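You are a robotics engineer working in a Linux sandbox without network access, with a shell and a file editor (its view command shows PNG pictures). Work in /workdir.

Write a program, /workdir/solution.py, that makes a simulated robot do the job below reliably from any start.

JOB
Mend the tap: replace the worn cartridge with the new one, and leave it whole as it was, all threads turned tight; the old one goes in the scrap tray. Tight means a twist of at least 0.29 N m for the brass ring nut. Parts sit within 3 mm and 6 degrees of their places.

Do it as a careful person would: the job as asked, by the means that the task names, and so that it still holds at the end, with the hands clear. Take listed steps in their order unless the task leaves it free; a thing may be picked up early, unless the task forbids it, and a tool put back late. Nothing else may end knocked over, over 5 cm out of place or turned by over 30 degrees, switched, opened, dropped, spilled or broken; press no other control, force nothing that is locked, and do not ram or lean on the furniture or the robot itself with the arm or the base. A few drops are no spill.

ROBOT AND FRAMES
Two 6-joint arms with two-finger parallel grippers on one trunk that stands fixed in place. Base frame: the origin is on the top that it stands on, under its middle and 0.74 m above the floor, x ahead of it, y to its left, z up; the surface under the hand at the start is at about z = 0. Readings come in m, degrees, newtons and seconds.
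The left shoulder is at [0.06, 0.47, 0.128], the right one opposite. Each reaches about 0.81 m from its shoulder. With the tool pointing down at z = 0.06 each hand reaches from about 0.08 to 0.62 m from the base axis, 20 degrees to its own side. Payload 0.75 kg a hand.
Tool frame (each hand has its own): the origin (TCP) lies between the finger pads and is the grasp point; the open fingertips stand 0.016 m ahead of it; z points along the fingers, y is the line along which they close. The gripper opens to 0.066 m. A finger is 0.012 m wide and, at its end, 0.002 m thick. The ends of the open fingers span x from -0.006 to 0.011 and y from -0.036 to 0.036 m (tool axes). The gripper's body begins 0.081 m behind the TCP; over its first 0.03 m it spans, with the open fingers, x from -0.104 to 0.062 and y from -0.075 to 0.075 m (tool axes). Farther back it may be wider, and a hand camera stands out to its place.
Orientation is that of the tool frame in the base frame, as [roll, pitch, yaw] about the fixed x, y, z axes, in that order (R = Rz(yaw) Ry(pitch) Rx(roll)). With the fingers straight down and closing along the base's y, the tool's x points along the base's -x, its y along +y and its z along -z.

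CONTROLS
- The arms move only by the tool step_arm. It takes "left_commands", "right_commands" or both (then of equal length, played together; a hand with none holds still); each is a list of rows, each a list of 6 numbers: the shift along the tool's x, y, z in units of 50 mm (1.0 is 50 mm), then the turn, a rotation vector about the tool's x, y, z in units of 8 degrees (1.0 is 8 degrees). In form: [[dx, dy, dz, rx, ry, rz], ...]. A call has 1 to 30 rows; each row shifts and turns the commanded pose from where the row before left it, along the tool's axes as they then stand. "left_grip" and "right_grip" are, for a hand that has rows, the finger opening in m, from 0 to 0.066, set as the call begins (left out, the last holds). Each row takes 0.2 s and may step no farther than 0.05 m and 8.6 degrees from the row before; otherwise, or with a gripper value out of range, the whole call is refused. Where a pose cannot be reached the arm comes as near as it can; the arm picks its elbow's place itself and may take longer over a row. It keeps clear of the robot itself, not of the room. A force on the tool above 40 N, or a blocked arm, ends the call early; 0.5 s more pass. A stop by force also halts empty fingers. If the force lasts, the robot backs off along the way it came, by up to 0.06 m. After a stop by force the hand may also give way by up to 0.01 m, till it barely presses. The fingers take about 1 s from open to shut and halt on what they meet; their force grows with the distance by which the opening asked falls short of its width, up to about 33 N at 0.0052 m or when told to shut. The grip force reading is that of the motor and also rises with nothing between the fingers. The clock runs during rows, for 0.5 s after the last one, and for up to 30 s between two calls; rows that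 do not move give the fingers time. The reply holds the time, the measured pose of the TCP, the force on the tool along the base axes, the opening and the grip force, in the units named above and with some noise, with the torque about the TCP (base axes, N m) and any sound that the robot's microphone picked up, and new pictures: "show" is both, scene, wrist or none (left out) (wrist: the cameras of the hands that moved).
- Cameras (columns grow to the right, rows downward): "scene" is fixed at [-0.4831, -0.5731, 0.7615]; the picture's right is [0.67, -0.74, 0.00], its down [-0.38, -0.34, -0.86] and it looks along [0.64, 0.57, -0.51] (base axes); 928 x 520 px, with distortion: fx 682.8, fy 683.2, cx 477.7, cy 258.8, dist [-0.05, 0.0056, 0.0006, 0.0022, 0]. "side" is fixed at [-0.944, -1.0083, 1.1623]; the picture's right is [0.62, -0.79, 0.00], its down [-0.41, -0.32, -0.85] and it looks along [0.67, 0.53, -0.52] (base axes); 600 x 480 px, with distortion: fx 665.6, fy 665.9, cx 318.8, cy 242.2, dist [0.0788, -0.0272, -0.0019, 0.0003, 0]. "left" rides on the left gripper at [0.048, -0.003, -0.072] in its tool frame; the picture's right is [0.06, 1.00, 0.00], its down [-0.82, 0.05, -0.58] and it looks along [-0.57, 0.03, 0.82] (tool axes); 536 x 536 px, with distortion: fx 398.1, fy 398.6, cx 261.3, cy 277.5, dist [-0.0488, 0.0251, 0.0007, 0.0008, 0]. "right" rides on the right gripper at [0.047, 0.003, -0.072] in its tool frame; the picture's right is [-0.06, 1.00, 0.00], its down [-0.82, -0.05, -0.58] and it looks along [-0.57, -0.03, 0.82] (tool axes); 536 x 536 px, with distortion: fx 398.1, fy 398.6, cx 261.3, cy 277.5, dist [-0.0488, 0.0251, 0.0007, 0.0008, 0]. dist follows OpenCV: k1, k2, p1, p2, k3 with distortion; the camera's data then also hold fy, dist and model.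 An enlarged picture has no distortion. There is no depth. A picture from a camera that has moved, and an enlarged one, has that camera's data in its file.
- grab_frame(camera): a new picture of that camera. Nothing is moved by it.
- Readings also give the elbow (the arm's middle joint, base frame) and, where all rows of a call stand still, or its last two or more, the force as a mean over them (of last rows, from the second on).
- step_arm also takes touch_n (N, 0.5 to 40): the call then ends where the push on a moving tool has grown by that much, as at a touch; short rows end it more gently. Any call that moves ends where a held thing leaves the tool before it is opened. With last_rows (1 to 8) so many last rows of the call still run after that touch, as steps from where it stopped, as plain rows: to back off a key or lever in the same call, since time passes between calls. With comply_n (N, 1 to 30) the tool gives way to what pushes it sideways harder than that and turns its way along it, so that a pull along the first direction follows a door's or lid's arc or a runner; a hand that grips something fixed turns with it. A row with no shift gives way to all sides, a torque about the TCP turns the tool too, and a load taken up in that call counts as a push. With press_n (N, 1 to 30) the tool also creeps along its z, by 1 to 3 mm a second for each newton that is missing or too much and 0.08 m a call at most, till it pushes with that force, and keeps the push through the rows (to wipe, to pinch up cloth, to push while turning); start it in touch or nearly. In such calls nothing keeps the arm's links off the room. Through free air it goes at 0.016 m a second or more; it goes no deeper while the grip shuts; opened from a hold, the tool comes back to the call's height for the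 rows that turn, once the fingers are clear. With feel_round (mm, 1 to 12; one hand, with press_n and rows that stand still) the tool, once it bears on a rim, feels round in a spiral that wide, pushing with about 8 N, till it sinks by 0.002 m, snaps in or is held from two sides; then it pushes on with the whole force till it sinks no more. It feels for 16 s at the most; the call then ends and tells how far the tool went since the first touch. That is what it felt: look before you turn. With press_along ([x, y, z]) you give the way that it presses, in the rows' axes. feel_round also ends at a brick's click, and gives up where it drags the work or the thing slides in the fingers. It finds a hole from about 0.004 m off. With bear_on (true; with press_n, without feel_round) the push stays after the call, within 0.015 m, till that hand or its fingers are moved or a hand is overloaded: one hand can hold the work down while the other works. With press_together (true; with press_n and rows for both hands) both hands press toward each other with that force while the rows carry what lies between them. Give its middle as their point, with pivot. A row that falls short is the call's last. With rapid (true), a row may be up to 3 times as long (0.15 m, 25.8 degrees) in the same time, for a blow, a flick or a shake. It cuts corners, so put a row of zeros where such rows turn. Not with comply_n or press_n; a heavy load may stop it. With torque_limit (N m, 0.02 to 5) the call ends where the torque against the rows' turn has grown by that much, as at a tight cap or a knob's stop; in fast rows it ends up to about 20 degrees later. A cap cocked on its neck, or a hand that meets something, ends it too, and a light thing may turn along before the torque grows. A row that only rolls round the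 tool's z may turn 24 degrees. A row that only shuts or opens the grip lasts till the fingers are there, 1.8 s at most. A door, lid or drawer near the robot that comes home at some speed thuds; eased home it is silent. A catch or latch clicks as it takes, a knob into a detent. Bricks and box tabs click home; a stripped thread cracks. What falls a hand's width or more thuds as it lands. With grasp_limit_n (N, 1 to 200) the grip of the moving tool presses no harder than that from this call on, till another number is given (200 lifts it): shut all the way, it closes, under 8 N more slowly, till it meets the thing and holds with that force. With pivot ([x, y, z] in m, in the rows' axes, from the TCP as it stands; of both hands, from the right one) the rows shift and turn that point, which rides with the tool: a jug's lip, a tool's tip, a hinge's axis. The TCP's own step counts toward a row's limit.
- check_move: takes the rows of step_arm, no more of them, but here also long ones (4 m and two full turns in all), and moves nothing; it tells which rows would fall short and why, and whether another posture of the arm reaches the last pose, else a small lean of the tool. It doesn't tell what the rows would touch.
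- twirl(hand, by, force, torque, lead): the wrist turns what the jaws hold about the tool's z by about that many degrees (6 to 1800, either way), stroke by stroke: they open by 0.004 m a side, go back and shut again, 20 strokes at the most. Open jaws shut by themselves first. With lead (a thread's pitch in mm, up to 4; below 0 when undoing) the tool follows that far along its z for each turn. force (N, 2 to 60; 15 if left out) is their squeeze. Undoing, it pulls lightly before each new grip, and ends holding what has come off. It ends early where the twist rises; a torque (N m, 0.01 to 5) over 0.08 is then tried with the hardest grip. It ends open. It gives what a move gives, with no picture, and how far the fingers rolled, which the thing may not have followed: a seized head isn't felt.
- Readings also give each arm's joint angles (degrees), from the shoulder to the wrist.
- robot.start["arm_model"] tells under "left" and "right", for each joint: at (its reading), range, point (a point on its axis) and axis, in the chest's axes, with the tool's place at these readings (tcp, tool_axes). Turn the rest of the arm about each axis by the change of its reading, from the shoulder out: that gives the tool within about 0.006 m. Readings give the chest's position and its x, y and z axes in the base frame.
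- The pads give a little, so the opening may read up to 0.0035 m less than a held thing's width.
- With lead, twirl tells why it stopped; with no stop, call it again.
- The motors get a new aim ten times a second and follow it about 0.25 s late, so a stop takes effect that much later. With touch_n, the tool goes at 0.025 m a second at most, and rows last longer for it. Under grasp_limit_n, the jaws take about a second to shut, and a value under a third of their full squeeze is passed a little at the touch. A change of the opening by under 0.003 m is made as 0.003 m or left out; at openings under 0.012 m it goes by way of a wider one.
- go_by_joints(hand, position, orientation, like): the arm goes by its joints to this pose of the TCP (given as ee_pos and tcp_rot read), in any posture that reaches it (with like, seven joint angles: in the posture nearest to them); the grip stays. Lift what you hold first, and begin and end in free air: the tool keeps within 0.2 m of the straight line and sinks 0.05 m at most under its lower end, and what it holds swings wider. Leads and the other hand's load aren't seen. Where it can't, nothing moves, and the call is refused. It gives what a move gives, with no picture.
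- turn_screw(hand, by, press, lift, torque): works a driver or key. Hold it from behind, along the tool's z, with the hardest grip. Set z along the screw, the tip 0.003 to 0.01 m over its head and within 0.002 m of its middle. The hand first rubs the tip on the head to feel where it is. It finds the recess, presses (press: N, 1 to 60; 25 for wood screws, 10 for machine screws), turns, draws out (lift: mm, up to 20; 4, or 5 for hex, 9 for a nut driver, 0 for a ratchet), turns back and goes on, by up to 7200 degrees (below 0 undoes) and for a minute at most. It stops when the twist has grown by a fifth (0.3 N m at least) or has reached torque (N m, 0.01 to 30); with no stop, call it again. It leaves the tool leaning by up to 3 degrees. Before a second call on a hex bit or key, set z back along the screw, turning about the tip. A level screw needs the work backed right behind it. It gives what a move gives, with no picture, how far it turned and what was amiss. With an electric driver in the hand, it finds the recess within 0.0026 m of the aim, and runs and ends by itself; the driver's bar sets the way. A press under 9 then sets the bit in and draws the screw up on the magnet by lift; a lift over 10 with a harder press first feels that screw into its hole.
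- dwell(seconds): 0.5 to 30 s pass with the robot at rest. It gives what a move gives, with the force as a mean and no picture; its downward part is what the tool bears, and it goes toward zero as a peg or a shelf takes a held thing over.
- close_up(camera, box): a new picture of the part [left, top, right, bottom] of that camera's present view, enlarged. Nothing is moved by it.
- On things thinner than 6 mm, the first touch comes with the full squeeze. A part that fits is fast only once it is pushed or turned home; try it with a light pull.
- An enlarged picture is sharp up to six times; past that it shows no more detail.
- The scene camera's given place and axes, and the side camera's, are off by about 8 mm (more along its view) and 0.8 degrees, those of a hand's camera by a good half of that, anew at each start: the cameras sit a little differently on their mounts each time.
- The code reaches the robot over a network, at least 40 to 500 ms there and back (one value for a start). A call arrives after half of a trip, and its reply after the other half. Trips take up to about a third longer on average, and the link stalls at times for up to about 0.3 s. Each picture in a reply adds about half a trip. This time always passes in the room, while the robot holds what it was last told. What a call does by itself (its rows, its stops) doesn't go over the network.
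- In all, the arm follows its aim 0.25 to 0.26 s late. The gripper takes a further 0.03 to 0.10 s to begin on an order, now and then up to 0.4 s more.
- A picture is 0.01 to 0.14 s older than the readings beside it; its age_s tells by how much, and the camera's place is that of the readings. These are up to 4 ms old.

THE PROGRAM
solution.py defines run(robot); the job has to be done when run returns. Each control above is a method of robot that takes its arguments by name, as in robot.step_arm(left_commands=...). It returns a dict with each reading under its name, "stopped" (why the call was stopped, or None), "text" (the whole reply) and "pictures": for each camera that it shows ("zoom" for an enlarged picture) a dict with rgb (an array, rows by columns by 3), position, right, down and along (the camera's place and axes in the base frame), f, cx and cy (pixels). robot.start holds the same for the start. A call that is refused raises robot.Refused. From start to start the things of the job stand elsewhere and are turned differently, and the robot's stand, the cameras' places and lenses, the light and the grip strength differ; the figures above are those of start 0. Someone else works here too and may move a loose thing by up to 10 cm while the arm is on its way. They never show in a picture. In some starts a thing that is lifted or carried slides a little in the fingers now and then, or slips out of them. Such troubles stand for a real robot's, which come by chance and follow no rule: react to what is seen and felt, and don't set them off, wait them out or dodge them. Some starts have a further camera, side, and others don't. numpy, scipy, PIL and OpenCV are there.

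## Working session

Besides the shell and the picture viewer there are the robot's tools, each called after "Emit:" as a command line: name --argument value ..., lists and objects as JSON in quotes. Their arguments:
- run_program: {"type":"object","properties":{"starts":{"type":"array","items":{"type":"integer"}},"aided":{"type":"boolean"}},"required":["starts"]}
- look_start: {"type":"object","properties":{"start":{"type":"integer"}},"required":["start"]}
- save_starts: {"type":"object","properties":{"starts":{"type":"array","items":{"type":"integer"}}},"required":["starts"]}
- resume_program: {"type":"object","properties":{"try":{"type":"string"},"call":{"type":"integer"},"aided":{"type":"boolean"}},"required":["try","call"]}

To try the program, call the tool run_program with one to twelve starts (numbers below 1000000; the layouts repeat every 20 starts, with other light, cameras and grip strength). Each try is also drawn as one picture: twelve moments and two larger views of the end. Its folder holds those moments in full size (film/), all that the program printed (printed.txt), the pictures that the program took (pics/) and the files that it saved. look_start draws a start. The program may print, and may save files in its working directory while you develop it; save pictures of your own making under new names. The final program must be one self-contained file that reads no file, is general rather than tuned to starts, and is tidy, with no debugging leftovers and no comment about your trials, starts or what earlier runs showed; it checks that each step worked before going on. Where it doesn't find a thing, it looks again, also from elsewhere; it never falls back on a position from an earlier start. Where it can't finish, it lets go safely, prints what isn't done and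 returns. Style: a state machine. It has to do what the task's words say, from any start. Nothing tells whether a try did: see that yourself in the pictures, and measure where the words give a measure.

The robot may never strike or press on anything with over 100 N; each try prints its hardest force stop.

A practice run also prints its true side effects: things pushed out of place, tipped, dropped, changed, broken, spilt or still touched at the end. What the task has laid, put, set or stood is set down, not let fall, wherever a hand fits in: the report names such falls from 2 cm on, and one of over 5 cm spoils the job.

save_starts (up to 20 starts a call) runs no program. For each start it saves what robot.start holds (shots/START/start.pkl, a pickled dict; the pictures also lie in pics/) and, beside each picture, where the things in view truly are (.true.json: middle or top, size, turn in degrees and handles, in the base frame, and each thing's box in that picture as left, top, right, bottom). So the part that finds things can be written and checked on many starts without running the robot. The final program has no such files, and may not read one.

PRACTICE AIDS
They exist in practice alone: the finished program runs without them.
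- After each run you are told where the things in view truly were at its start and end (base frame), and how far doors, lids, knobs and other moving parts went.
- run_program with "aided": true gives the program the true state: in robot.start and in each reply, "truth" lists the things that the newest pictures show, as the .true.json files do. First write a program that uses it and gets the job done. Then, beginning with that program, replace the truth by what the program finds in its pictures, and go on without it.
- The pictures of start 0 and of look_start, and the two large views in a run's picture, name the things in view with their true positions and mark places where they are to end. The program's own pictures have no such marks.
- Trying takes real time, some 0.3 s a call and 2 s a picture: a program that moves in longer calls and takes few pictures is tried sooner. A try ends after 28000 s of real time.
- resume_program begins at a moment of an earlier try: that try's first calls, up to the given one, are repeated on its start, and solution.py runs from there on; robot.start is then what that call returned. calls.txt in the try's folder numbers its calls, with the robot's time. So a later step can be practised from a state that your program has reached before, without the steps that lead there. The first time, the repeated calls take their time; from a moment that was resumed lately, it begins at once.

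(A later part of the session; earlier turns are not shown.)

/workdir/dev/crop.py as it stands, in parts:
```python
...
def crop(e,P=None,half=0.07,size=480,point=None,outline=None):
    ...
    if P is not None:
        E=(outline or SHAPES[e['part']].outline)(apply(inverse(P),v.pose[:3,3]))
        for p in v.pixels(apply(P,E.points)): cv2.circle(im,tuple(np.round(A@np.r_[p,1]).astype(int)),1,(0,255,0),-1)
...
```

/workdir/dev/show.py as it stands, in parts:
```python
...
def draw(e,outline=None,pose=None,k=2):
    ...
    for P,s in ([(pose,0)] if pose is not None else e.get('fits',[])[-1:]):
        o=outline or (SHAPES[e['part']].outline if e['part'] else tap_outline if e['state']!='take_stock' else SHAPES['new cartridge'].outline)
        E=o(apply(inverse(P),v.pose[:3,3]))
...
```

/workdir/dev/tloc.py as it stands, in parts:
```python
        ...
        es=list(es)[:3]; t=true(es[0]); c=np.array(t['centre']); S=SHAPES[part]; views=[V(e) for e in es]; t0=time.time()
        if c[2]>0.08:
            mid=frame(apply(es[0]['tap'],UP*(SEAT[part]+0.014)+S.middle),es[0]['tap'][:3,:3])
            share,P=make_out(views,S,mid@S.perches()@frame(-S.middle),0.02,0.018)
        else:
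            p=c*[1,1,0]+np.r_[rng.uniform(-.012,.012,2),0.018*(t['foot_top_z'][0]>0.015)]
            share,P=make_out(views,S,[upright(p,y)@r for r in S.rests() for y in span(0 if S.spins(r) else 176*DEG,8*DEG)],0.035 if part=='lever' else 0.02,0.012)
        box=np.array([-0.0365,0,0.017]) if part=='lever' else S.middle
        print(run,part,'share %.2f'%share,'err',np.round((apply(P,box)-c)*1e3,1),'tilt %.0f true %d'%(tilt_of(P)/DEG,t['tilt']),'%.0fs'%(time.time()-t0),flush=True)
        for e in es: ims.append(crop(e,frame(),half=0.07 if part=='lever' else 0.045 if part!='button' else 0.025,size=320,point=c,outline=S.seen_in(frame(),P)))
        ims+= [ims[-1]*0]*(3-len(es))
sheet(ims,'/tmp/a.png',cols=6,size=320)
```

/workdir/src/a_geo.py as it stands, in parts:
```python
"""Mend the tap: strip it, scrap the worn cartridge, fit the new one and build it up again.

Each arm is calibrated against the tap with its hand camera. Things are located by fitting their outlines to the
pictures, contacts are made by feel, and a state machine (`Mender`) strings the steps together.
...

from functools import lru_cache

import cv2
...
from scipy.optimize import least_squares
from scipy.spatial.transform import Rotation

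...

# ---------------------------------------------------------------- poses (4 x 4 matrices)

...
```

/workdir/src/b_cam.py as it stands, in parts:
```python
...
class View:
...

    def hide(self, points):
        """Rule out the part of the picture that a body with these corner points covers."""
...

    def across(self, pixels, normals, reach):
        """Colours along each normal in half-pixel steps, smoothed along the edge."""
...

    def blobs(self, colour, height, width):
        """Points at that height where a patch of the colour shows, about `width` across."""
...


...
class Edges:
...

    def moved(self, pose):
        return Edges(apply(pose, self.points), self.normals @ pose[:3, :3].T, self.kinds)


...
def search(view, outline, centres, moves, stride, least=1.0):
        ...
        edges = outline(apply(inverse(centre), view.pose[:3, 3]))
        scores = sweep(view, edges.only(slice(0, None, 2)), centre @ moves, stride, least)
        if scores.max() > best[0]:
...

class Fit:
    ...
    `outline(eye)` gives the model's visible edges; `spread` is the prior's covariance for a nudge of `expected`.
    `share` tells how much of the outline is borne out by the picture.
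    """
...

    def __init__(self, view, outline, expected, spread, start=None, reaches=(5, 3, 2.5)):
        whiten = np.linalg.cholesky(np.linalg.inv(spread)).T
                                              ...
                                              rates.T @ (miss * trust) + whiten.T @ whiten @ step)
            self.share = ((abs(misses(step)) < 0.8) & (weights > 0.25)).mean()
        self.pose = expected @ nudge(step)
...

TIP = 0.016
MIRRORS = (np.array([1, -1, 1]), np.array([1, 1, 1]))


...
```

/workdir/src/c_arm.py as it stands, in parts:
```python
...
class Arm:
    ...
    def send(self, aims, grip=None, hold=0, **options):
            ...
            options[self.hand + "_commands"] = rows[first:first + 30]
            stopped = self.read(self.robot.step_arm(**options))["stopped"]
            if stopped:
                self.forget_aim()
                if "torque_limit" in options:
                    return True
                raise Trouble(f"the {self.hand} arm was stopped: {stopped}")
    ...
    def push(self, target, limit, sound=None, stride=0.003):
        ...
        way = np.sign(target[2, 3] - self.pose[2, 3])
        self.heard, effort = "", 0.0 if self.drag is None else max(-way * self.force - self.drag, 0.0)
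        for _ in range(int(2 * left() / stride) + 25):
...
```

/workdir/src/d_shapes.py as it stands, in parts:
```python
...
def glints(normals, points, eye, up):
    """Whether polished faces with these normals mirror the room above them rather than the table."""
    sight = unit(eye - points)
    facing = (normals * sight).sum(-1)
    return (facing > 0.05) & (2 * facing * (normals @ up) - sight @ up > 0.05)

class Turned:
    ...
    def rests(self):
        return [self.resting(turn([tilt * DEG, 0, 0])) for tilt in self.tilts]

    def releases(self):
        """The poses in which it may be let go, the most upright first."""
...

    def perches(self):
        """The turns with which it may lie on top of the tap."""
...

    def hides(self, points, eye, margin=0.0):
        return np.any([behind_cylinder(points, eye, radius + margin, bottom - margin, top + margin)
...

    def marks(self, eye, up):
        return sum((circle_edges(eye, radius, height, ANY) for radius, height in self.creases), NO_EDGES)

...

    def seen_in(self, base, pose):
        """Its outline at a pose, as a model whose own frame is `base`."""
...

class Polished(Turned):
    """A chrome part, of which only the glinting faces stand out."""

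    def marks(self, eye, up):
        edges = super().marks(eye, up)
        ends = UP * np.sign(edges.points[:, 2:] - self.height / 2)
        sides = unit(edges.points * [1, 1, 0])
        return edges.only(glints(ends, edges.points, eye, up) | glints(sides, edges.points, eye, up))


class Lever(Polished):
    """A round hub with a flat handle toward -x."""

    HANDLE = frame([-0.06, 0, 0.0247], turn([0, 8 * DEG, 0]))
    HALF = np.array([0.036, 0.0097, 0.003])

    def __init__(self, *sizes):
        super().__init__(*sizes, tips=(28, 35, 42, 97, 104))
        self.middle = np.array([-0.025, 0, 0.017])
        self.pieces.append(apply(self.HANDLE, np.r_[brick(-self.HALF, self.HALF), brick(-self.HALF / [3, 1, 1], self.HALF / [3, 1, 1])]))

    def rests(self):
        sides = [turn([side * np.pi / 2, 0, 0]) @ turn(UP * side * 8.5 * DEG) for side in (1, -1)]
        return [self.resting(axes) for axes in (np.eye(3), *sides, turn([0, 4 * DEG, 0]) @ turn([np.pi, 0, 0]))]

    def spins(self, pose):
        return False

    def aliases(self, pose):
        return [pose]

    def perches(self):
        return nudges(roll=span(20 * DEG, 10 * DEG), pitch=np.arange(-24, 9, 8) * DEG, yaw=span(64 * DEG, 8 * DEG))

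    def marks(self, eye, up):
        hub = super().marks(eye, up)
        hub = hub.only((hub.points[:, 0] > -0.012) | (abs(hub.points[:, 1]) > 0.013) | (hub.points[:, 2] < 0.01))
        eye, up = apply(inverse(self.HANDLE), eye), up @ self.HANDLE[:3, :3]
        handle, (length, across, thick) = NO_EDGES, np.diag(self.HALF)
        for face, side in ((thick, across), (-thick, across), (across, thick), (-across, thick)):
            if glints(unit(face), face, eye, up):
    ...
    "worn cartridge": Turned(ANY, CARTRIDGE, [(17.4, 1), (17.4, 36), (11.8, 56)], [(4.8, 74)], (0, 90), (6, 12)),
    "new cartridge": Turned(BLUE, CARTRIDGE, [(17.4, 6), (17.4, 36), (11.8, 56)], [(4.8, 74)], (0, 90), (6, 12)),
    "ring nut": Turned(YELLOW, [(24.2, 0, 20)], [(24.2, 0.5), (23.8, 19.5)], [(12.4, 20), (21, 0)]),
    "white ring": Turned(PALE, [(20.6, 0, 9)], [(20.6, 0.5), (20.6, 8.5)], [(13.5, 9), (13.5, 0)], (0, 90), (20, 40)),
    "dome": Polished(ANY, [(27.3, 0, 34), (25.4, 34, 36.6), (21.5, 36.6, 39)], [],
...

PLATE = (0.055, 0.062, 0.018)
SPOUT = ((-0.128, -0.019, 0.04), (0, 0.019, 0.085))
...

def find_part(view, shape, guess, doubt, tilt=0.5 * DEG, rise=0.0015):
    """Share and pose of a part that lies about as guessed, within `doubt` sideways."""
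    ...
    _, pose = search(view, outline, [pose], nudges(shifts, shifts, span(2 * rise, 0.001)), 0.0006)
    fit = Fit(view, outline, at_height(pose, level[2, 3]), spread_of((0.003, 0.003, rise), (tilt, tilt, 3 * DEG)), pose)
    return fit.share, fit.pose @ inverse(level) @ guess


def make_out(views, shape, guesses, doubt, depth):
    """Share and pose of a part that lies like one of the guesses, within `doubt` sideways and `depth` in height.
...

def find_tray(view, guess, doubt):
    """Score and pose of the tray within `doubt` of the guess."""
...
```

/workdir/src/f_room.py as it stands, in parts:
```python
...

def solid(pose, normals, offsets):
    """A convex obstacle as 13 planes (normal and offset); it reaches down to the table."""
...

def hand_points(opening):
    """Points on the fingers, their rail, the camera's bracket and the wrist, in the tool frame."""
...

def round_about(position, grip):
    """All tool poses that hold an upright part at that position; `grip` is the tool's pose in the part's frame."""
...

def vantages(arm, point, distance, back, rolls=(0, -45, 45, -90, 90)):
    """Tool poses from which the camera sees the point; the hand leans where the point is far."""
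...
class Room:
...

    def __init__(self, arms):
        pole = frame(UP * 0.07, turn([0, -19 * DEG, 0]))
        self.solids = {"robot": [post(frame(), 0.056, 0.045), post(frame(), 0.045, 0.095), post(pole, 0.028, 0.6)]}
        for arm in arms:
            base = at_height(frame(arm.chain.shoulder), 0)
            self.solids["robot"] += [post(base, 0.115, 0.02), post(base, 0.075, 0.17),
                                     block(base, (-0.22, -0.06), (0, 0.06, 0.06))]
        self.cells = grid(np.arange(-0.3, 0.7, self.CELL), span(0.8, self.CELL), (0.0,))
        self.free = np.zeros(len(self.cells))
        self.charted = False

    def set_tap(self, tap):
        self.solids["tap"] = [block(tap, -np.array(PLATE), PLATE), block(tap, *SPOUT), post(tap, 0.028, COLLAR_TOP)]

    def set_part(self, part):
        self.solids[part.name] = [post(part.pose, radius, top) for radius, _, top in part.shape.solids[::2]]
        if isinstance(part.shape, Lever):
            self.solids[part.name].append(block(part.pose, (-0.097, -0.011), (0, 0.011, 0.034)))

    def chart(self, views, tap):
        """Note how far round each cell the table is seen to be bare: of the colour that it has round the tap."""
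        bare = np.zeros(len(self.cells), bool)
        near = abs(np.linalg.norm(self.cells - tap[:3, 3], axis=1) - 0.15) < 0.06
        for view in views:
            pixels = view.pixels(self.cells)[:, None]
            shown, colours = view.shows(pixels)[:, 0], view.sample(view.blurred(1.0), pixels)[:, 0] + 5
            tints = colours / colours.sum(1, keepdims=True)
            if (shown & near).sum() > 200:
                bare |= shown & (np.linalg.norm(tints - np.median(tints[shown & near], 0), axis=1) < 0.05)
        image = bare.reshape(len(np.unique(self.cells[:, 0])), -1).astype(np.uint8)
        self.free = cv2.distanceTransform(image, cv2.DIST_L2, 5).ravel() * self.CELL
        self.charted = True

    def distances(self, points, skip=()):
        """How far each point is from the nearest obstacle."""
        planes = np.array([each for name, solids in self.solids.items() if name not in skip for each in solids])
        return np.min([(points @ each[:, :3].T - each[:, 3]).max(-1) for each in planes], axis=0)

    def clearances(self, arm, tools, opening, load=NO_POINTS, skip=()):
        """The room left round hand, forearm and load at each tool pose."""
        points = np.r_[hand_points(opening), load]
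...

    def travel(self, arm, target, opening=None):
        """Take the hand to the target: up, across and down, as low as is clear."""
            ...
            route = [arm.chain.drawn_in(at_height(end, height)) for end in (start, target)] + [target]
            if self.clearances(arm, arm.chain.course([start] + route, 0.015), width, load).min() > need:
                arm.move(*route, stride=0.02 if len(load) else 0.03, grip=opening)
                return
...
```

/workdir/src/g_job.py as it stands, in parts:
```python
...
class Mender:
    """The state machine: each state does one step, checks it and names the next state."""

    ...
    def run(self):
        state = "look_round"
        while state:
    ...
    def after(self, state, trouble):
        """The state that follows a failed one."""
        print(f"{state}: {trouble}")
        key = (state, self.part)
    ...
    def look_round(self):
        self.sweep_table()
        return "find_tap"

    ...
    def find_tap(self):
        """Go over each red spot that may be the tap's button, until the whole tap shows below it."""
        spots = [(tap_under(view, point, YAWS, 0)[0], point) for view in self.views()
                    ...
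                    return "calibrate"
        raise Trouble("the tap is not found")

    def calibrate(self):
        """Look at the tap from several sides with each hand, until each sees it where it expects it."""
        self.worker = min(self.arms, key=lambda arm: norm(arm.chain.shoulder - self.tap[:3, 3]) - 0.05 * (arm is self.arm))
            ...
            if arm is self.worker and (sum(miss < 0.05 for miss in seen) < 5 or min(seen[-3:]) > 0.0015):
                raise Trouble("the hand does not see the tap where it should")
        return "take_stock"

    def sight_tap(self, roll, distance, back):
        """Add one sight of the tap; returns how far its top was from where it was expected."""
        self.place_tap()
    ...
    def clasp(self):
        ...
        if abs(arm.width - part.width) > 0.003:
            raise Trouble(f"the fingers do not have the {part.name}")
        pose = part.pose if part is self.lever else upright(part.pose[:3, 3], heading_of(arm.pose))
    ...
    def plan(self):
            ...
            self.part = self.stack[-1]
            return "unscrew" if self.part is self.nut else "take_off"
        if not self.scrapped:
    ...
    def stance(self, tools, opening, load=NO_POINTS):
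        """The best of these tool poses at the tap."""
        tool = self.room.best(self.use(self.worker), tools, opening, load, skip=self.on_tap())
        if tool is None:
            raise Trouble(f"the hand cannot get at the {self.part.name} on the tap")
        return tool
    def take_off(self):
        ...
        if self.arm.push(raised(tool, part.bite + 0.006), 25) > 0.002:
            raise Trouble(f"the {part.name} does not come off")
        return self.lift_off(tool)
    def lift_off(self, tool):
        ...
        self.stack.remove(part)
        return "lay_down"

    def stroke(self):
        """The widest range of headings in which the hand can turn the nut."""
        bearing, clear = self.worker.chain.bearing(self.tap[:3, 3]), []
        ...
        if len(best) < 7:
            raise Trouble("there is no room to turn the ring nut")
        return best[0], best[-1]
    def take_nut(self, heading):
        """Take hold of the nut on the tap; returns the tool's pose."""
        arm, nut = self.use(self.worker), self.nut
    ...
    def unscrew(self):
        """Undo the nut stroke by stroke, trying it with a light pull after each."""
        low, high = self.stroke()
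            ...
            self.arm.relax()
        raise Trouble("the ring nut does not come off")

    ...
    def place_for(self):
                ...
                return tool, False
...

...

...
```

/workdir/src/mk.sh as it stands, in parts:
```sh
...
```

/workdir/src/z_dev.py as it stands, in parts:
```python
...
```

View /tmp/a.png

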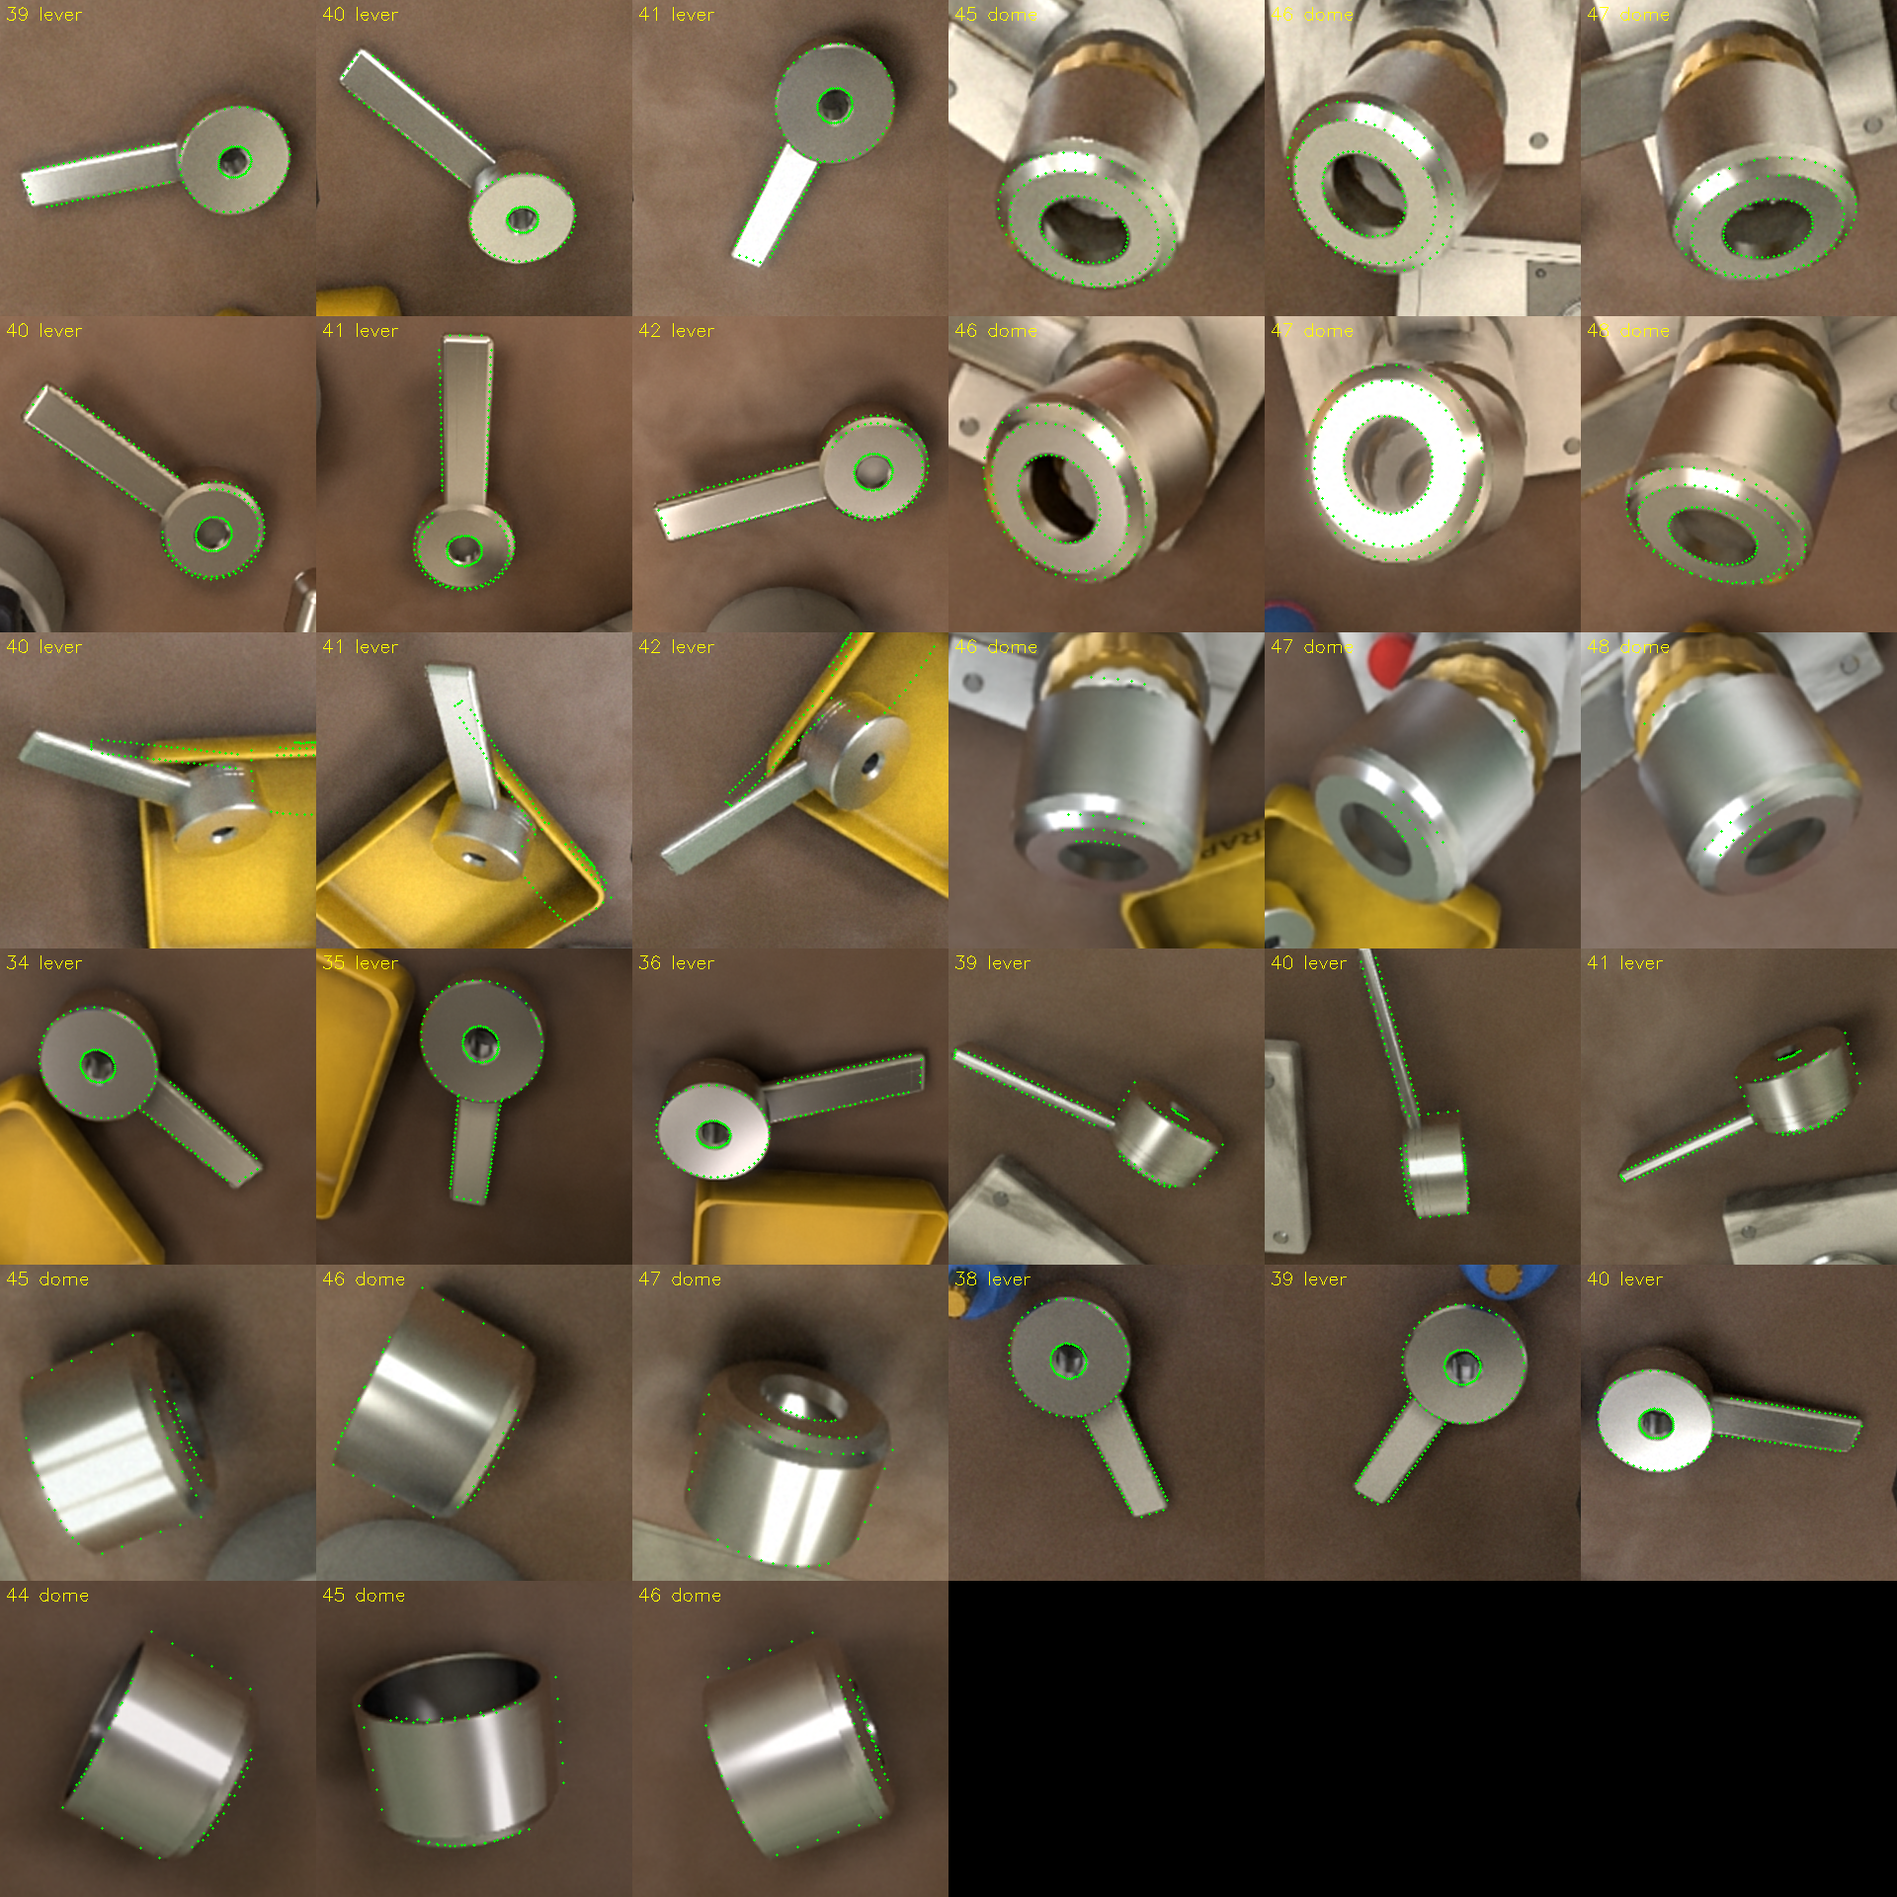

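```bash
cd /workdir; PYTHONPATH=/workdir/dev python3 - <<'E'
from ed import *
edit('a_geo.py','''from functools import lru_cache
''','''from collections import Counter
from contextlib import suppress
from functools import lru_cache
from itertools import islice
from typing import NamedTuple
''','from scipy.spatial.transform','from scipy.spatial import ConvexHull\nfrom scipy.spatial.transform')

# ---- pictures
swap('b_cam.py','    def hide(self, points):','    def across(','''    def hide(self, points, margin=0.0):
        """Rule out the part of the picture that a body with these corner points covers."""
        points = points[apply(inverse(self.pose), points)[:, 2] > 0.01]
        if len(points) > 2:
            corners = cv2.convexHull(np.round(self.pixels(points)).astype(np.int32))
            cv2.fillConvexPoly(self.hidden, corners, 1.0)
            cv2.polylines(self.hidden, [corners], True, 1.0, 1 + int(2 * margin * self.scale(points.mean(0))))

''')
swap('b_cam.py','    def blobs(self, colour','# ------------------------------------','''    def coloured(self, colour):
        r, g, b = self.blurred(0.8).transpose(2, 0, 1)
        return {RED: r - np.maximum(g, b) > 0.5 * (r + 20), BLUE: b - r > 0.35 * (b + 20),
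                YELLOW: (np.minimum(r, g) - b > 0.55 * (g + 20)) & (g > 0.55 * r)}[colour]

    def against(self, points):
        """Two masks: what has the tint seen at most of these points, and what has another and is not dark."""
        pixels = self.pixels(points)[:, None]
        pixels = pixels[self.shows(pixels)[:, 0]]
        if len(pixels) < 150:
            return np.zeros((2, *self.hidden.shape), bool)
        colours = self.blurred(1.0) + 5
        usual, light = np.median(self.sample(colours, pixels)[:, 0], 0), colours.sum(-1)
        alike = np.linalg.norm(colours / light[..., None] - usual / usual.sum(), axis=-1) < 0.05
        return alike, ~alike & (light > 0.6 * usual.sum()) & (self.hidden < 0.5)

    def blobs(self, mask, height, width):
        """Points at that height where a patch of the mask shows, about `width` across."""
        _, _, stats, middles = cv2.connectedComponentsWithStats(mask.astype(np.uint8))
        points = [(self.on_level(middle, height), area) for middle, area in zip(middles[1:], stats[1:, 4]) if area > 15]
        return [point for point, area in points if 0.4 < np.sqrt(area) / (width * self.scale(point)) < 1.7]

    def buttons(self):
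        return self.blobs(self.coloured(RED), BUTTON_TOP, 0.02)


''')
edit('b_cam.py','''    `share` tells how much of the outline is borne out by the picture.''','''    `share` tells how much of the outline the picture bears out, to within the model's own `roughness`.''',
'start=None, reaches=(5, 3, 2.5)):','start=None, reaches=(5, 3, 2.5), roughness=0.0):',
'''            self.share = ((abs(misses(step)) < 0.8) & (weights > 0.25)).mean()''','''            close = abs(misses(step)) < max(0.8, roughness * view.scale(expected[:3, 3]))
            self.share = (close & (weights > 0.25)).mean()''')
edit('c_arm.py','''            stopped = self.read(self.robot.step_arm(**options))["stopped"]
''','''            try:
                stopped = self.read(self.robot.step_arm(**options))["stopped"]
            except self.robot.Refused as refusal:
                raise Trouble(f"a move of the {self.hand} arm was refused: {refusal}") from None
''','''                if "torque_limit" in options:''','''                if "torque_limit" in options:''')

# ---- shapes
swap('d_shapes.py','    def perches(self):','    def hides(','''    def turns(self):
        """Axes for all the ways in which it may lie propped on something."""
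        return [turn([roll * DEG, 0, 0]) for roll in range(0, 181, 10)]

    def headings(self, axes):
        """The yaws that cover how it may be turned when it lies with these axes."""
        return span(0 if self.spins(axes) else 176 * DEG, 8 * DEG / max(np.sin(lean_of(axes)), 0.2))

''')
swap('d_shapes.py','    def marks(self, eye, up):\n        return sum','    def seen_in(','''    def borders(self, eye, up):
        """The points of its rims that show against the background."""
        edges = sum((circle_edges(eye, radius, height, self.colour) for radius, height in self.rims), NO_EDGES)
        return self.skyline(edges, eye)

    def skyline(self, edges, eye):
        beyond = edges.points + 0.0005 * edges.normals
        return edges.only(~self.hides(beyond + unit(beyond - eye), eye))

    def outline(self, eye, up):
        """The edges that show from the eye; `up` is the way up in its own frame."""
        edges = sum((circle_edges(eye, *crease, ANY) for crease in self.creases), self.borders(eye, up))
        for radius, bottom, top in self.solids:
            if top - bottom > 0.012 and (self.colour != ANY or abs(up[2]) < 0.7):
                edges += self.skyline(flank_edges(eye, radius, bottom + 0.001, top - 0.001, self.colour), eye)
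        return edges.only(~self.hides(edges.points, eye, -0.0004))

''')
swap('d_shapes.py','class Polished(','PLATE = (','''class Polished(Turned):
    """A chrome part, whose rims show where a face beside them glints."""

    def borders(self, eye, up):
        edges = sum((circle_edges(eye, radius, height, ANY) for radius, height in self.rims), NO_EDGES)
        ends = UP * np.sign(edges.points[:, 2:] - self.height / 2)
        sides = unit(edges.points * [1, 1, 0])
        return edges.only(glints(ends, edges.points, eye, up) | glints(sides, edges.points, eye, up))


class Lever(Polished):
    """A round hub with a flat handle toward -x."""

    HANDLE = frame([-0.0605, 0, 0.025], turn([0, 8 * DEG, 0]))
    HALF = np.array([0.0365, 0.0097, 0.0027])

    def __init__(self, *sizes):
        super().__init__(*sizes, tips=(28, 35, 42, 97, 104))
        self.middle = np.array([-0.025, 0, 0.017])
        self.pieces.append(apply(self.HANDLE, self.HALF * grid(span(1, 0.5), (-1, 1), (-1, 1))))

    def rests(self):
        sides = [turn([side * np.pi / 2, 0, 0]) @ turn(UP * side * 8.5 * DEG) for side in (1, -1)]
        return [np.eye(3), *sides, turn([0, 4 * DEG, 0]) @ turn([np.pi, 0, 0])]

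    def turns(self):
        return [turn([0, pitch * DEG, 0]) @ turn([roll * DEG, 0, 0])
                for pitch in range(-24, 49, 12) for roll in range(0, 360, 20)]

    def headings(self, axes):
        return span(176 * DEG, 8 * DEG)

    def spins(self, pose):
        return False

    def aliases(self, pose):
        return [pose]

    def borders(self, eye, up):
        hub = super().borders(eye, up)
        hub = hub.only((hub.points[:, 0] > -0.012) | (abs(hub.points[:, 1]) > 0.013) | (hub.points[:, 2] < 0.01))
        eye, up = apply(inverse(self.HANDLE), eye), up @ self.HANDLE[:3, :3]
        handle, (length, across, thick) = NO_EDGES, np.diag(self.HALF)
        for face, side in ((thick, across), (-thick, across), (across, thick), (-across, thick)):
            if glints(unit(face), face, eye, up):
                for edge in (side, -side):
                    handle += line_edges(eye, face + edge - 0.85 * length, face + edge + 0.85 * length, edge, 24, ANY)
                handle += line_edges(eye, face - length - 0.6 * side, face - length + 0.6 * side, -length, 4, ANY)
        return hub + handle.moved(self.HANDLE)


CARTRIDGE = [(17.5, 0, 36), (16.5, 36, 37), (12, 37, 56), (11, 56, 57), (4.8, 57, 75)]
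SHAPES = {
    "worn cartridge": Turned(ANY, CARTRIDGE, [(17.4, 1), (17.4, 36), (11.8, 56)], [(4.8, 74)], (0, 90), (6, 12)),
    "new cartridge": Turned(BLUE, CARTRIDGE, [(17.4, 6), (17.4, 36), (11.8, 56)], [(4.8, 74)], (0, 90), (6, 12)),
    "ring nut": Turned(YELLOW, [(24.2, 0, 20)], [(24.2, 0.5), (23.8, 19.5)], [(12.4, 20), (21, 0)]),
    "white ring": Turned(PALE, [(20.6, 0, 9)], [(20.6, 0.5), (20.6, 8.5)], [(13.5, 9), (13.5, 0)], (0, 90), (20, 40)),
    "dome": Polished(ANY, [(27.3, 0, 34), (25.4, 34, 36.6), (21.5, 36.6, 39)], [(21.5, 39), (25.5, 36.6), (27.2, 0)],
                     [(12.7, 39), (25.5, 0)]),
    "lever": Lever(ANY, [(23.8, 0, 24.5), (21, 24.5, 27)], [(21, 27), (23.6, 24.5), (23.6, 0)], [(8.2, 27), (7, 0)]),
    "button": Turned(RED, [(6.5, 0, 8), (10.8, 8, 15), (9.8, 15, 16)], [(10.8, 8.5), (10.8, 15), (6.4, 0.5)],
                     [(6.4, 0)], (0, 53, 90, 180)),
}
ROUGHNESS = 0.0004      # how far the parts' true outlines are from these shapes

''')
edit('d_shapes.py','''        return [self.resting(turn([tilt * DEG, 0, 0])) for tilt in self.tilts]
''','''        """Axes for the ways in which it comes to rest on the table."""
        return [turn([tilt * DEG, 0, 0]) for tilt in self.tilts]
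''','''    def releases(self):''','''    def strewn(self, turns, point):
        """Its poses on a surface at the point, with each of these axes and at all headings."""
        return [upright(point, yaw) @ self.resting(axes) for axes in turns for yaw in self.headings(axes)]

    def releases(self):''',
'''    """Whether polished faces with these normals mirror the room above them rather than the table."""''','''    """Whether polished faces with these normals mirror the room rather than the table."""''',
'- sight @ up > 0.05)','- sight @ up > -0.15)',
'''    fit = Fit(view, outline, at_height(pose, level[2, 3]), spread_of((0.003, 0.003, rise), (tilt, tilt, 3 * DEG)), pose)
    return fit.share, fit.pose @ inverse(level) @ guess
''','''    spread = spread_of((0.003, 0.003, rise), (tilt, tilt, 3 * DEG))
    fit = Fit(view, outline, at_height(pose, level[2, 3]), spread, pose, roughness=ROUGHNESS)
    return fit.share, upright(fit.pose[:3, 3], yaw_of(fit.pose)) @ inverse(level) @ guess
''','tilt=0.5 * DEG, rise=0.0015):','tilt=0.7 * DEG, rise=0.002):')
swap('d_shapes.py','def make_out(','def find_tray(','''def make_out(views, shape, guesses, doubt, depth, tilt):
    """Share and pose of a part that lies like one of the guesses, within `doubt` sideways and `depth` in height.

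    Each view proposes poses; those on which all views agree best are refined, by up to twice `tilt`, and fitted.
    """
    def best_of(views, pose, moves, stride):
        level = frame(apply(pose, shape.middle))
        outline, poses = shape.seen_in(level, pose), level @ moves
        scores = sum(sweep(view, outline(view.pose[:3, 3] - level[:3, 3]).sparse(), poses, stride, 0.6) for view in views)
        return scores.max(), poses[scores.argmax()] @ inverse(level) @ pose

    def leading(scored, count):
        return [pose for _, pose in sorted(scored, key=lambda each: -each[0])[:count]]

    stride, agreed, fitted = min(0.004, shape.radius / 4), [], []
    sideways, near = nudges(span(doubt, stride), span(doubt, stride)), span(stride, stride / 2)
    for view in views:
        for pose in leading((best_of([view], guess, sideways, stride) for guess in guesses), 16):
            sight = apply(pose, shape.middle) - view.pose[:3, 3]
            moves = [frame(sight * rise / sight[2]) @ nudges(near, near) for rise in span(depth, stride / 2)]
            agreed.append(best_of(views, pose, np.concatenate(moves), stride / 2))
    near, tilts = span(0.0015, 0.0015), span(tilt, 4 * DEG)
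    for pose in leading(agreed, 10):
        for _ in range(2):
            _, pose = best_of(views, pose, nudges(near, near, near, tilts, tilts, span(4 * DEG, 4 * DEG)), 0.0015)
        fitted.append((np.mean([find_part(view, shape, pose, 0.003, 2 * DEG, 0.001)[0] for view in views]), pose))
    return max(fitted, key=lambda each: each[0])


def find_held(view, shape, tool, taken):
    """Share and pose of a held part, and whether it has slid or turned between the pads from its pose `taken`."""
    pads, fitted = tool @ frame(PAD), []
    for reach, stride, swings in ((0.003, 0.0005, (0,)), (0.012, 0.001, span(28 * DEG, 4 * DEG))):
        shifts, slid = span(reach, stride), len(swings) > 1
        spread = spread_of((0.002, 0.0004, 0.002), np.array([0.3, 2 if slid else 1, 2]) * DEG)
        for swing in nudges(pitch=swings):
            outline = shape.seen_in(pads, pads @ swing @ inverse(pads) @ taken)
            _, start = search(view, outline, [pads], nudges(x=shifts, z=shifts), stride + 0.0001)
            fit = Fit(view, outline, start if slid else pads, spread, start, roughness=ROUGHNESS / 2)
            change = step_of(inverse(pads) @ fit.pose @ swing)
            merit = fit.share - slid * (0.04 + 4 * norm(change[:3]) + 0.1 * norm(change[3:]))
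            fitted.append((merit, fit.share, fit.pose @ swing @ inverse(pads) @ taken, slid))
    return max(fitted, key=lambda each: each[0])[1:]


''')
edit('b_cam.py','''    def moved(self, pose):''','''    def sparse(self):
        return self.only(slice(0, None, 2))

    def moved(self, pose):''','edges.only(slice(0, None, 2)), centre','edges.sparse(), centre',
'''TIP = 0.016
''','''TIP = 0.016
PAD = np.array([0.003, 0, 0.011])       # the middle of the pads' ends
''')

# ---- room
swap('f_room.py','def solid(','def hand_points(','''class Solid:
    """A convex obstacle with these corner points; for a hand it reaches down to the table."""

    def __init__(self, pose, points, margin=0.0):
        self.points = apply(pose, points)
        hull = ConvexHull(np.r_[self.points, self.points * [1, 1, 0] - 0.05 * UP])
        self.planes = np.unique(hull.equations.round(5), axis=0) - [0, 0, 0, margin]

    def distances(self, points):
        return (points @ self.planes[:, :3].T + self.planes[:, 3]).max(-1)


''')
swap('f_room.py','def round_about(','def vantages(','''def clears_table(tool, opening):
    """Whether fingertips, body and camera stay off the table, by more the farther they are from the tips."""
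    points = np.r_[hand_points(opening)[:56], grid((-0.104, 0.062), (-0.075, 0.075), (-0.081,)), [[0.065, 0, -0.058]]]
    return (apply(tool, points)[:, 2] > 0.001 + 0.07 * (TIP - points[:, 2])).all()


def round_about(position, pose):
    """The pose, which is given for the origin, at that position and at all headings."""
    return [upright(position, yaw) @ pose for yaw in YAWS]


''')
swap('f_room.py','    def __init__(self, arms):\n        pole','    def travel(','''    def __init__(self, arms):
        pole = frame(UP * 0.07, turn([0, -19 * DEG, 0]))
        self.solids = {"robot": [Solid(frame(), drum(0.058, 0, 0.045)), Solid(frame(), drum(0.046, 0, 0.095)),
                                 Solid(pole, drum(0.029, 0, 0.6))]}
        for arm in arms:
            base = at_height(frame(arm.chain.shoulder), 0)
            self.solids["robot"] += [Solid(base, drum(0.118, 0, 0.02)), Solid(base, drum(0.077, 0, 0.17)),
                                     Solid(base, brick((-0.22, -0.06, 0), (0, 0.06, 0.06)))]
        self.cells = grid(np.arange(-0.3, 0.7, self.CELL), span(0.8, self.CELL), (0.0,))
        self.free = np.zeros(len(self.cells))
        self.charted = False

    def set_tap(self, tap):
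        pieces = (brick(-np.array(PLATE) * [1, 1, 0], PLATE), brick(*SPOUT), drum(0.029, 0, COLLAR_TOP))
        self.solids["tap"] = [Solid(tap, piece) for piece in pieces]

    def set_leaflet(self, pose):
        depth, width, height = LEAFLET
        corners = np.r_[grid((-depth, depth), (-width, width), (0,)), grid((LEAFLET_RIDGE,), (-width, width), (height,))]
        self.solids["leaflet"] = [Solid(pose, corners, 0.012)]

    def set_tray(self, pose):
        x, y, z = TRAY
        pieces = [brick((-x, -y, 0), (x, y, TRAY_FLOOR))]
        for side in (-1, 1):
            pieces += [brick((-x, side * y, 0), (x, side * (y - 0.008), z)),
                       brick((side * x, -y, 0), (side * (x - 0.008), y, z))]
        self.solids["tray"] = [Solid(pose, piece) for piece in pieces]

    def set_part(self, part):
        self.solids[part.name] = [Solid(part.pose, piece) for piece in part.shape.pieces]

    def chart(self, views, tap):
        """Note how far round each cell the table is seen to be bare: of the colour that it has round the tap."""
        bare = np.zeros(len(self.cells), bool)
        near = self.cells[abs(np.linalg.norm(self.cells - tap[:3, 3], axis=1) - 0.15) < 0.06]
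        for view in views:
            pixels = view.pixels(self.cells)[:, None]
            bare |= (view.shows(pixels) & (view.sample(view.against(near)[0].astype(np.float32), pixels) > 0.5))[:, 0]
        image = bare.reshape(len(np.unique(self.cells[:, 0])), -1).astype(np.uint8)
        self.free = cv2.distanceTransform(image, cv2.DIST_L2, 5).ravel() * self.CELL
        self.charted = True

    def rule_out(self, point):
        self.free = np.minimum(self.free, np.linalg.norm(self.cells - point * [1, 1, 0], axis=1) - 0.03)

    def strays(self, view, shape):
        """Points where the view shows something of the shape's size that is not one of the known things."""
        for solids in self.solids.values():
            for solid in solids:
                view.hide(solid.points, 0.005)
        return view.blobs(view.against(self.cells[self.free > 0.01])[1], 0.7 * shape.radius, 2 * shape.radius)

    def distances(self, points, skip=()):
        """How far each point is from the nearest obstacle."""
        return np.min([solid.distances(points) for name, solids in self.solids.items() if name not in skip
                       for solid in solids], axis=0)

    def clearances(self, arm, tools, opening, load=NO_POINTS, skip=()):
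        """The room left round hand, forearm and load at each tool pose."""
        points = np.r_[hand_points(opening), load]
        return self.distances(np.array([np.r_[apply(tool, points), arm.chain.forearm(tool)] for tool in tools]),
                              skip).min(1)

    def ranked(self, arm, tools, opening, load=NO_POINTS, skip=(), need=0.008, back=0.05):
        """Those of the tool poses that the arm gets to from `back` behind them, the roomiest and plainest first."""
        tools = [tool for tool in tools if max(map(arm.chain.stretch, (raised(tool, back), backed(tool, back)))) < 0.97]
        if tools:
            gaps = np.minimum(self.clearances(arm, tools, opening, load, skip),
                              self.clearances(arm, [backed(tool, back) for tool in tools], opening, NO_POINTS, skip))
            costs = [0.004 * abs(arm.chain.roll(tool)) + 0.04 * lean_of(tool) for tool in tools] - np.minimum(gaps, 0.03)
            yield from (tools[i] for i in np.argsort(costs)
                        if gaps[i] > need and arm.reaches(tools[i]) and arm.reaches(backed(tools[i], back)))

    def best(self, *args, **options):
        return next(self.ranked(*args, **options), None)

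    def places(self, radius, cost, skip=()):
        """Bare places for a part of that radius, a little apart and the cheapest first."""
        cells = self.cells[self.free > radius + 0.012]
        cells = cells[self.distances(cells, skip) > radius + 0.028]
        cells = cells[np.argsort([cost(cell) for cell in cells])]
        while len(cells):
            yield cells[0]
            cells = cells[np.linalg.norm(cells - cells[0], axis=1) > 0.019]

''')
edit('f_room.py','''            if self.clearances(arm, arm.chain.course([start] + route, 0.015), width, load).min() > need:
''','''            course = arm.chain.course([start] + route, 0.015)
            lowest = [apply(tool, np.r_[load, [UP * TIP]])[:, 2].min() for tool in [start] + course]
            if min(lowest) > min(0.015, lowest[0] - 0.002) and self.clearances(arm, course, width, load).min() > need:
''')
E
cat > src/g_plan.py <<'E'
# ---------------------------------------------------------------- parts, and how to move them

class Grip(NamedTuple):
    """The tool's pose in a part's frame, and what the gripper then reads."""

    pose: np.ndarray
    width: float

    @property
    def opening(self):
        return min(OPEN, self.width + 0.022)


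def grips_at(base, leans, width):
    """Grips that close along the y of a frame and come down its z at these leans, with the camera on either side."""
    return [Grip(base @ hand_down(0, heading, lean * DEG) @ frame(-PAD), width)
            for lean in sorted(leans, key=abs) for heading in (0, np.pi)]


def grips_round(waist, width):
    return grips_at(upright(UP * waist, np.pi / 2), range(-174, 181, 6), width)


def lever_grips(width):
    """Across the hub from above, along the hub from below, and by the handle's flats from either side."""
    grips = grips_at(frame(UP * 0.011), range(-24, 25, 12), width)
    grips += grips_at(upright(UP * 0.008, np.pi / 2), range(126, 235, 6), width)
    for side in (1, -1):
        grips += grips_at(Lever.HANDLE @ frame([0.017, 0, 0], turn([side * np.pi / 2, 0, 0])), (0,), 0.005)
    return grips


class Part:
    """A loose part of the tap; heights are those of its foot, or from its foot."""

    def __init__(self, name, seat, bite, grasp, width, grips, prod=None, ledge=None):
        self.name, self.shape = name, SHAPES[name]
        self.seat = seat        # where it belongs on the tap
        self.bite = bite        # how far above its seat it begins to resist
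        self.grasp = grasp      # where the TCP takes it from straight above
        self.straight = Grip(hand_down(UP * grasp, np.pi), width)
        self.grips = [self.straight] + grips
        self.prod = prod        # the opening with which the fingertips press on its top
        self.ledge = ledge or self.shape.height     # the height of the top on which they press
        self.yaw = 0.0          # how it is turned on the tap
        self.pose = None        # where it lies, or last lay
        self.grip = None        # how it is held, as last seen
        self.taken = None       # how it is held, as it was taken or last slid

    def load(self, grip):
        return apply(inverse(grip.pose), self.shape.hull)

    def hover(self, grip):
        """How far behind that grip the fingertips are clear of it."""
        return max(TIP + 0.014 - self.load(grip)[:, 2].min(), 0.025)

    def tools(self, pose, grip):
        return [alias @ grip.pose for alias in self.shape.aliases(pose)]


def stage(pose):
    """How many regrasps a part is from standing: 0 upright, 1 on its side, 2 upside down."""
    return int(tilt_of(pose) > 45 * DEG) + int(tilt_of(pose) > 120 * DEG)


class Planner:
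    """Chooses how a part is taken and set down, so that each move brings it nearer to the tap or the tray."""

    def __init__(self, room, part, arms, tap, tray=None):
        self.room, self.part, self.arms, self.tap, self.tray = room, part, arms, tap, tray
        self.releases = part.shape.releases()
        self.stages = [next((stage(pose) for pose in self.releases if clears_table(pose @ grip.pose, grip.opening)), 2)
                       for grip in part.grips]
        self.last_legs = [(arms[0], part.straight)]
        if tray is not None:
            legs = ((arm, grip) for grip in part.grips[:27] for arm in arms if self.into_tray(arm, grip) is not None)
            self.last_legs = list(islice(legs, 3))

    def take_at(self, arm, pose, grip, need, back=0.05):
        """The best tool pose with which the arm has that grip on the part at that pose, or None."""
        tools, ground = self.part.tools(pose, grip), self.part.shape.lowest(pose)
        if not clears_table(raised(tools[0], -ground if ground < 0.015 else 0.0), grip.opening):
            return None
        return self.room.best(arm, tools, grip.opening, skip=(self.part.name,), need=need, back=back)

    def settings(self, arm, grip, release, point, need):
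        """The tool poses with which the arm sets the part down at the point, the best first."""
        return self.room.ranked(arm, round_about(point, release @ grip.pose), grip.opening, self.part.load(grip),
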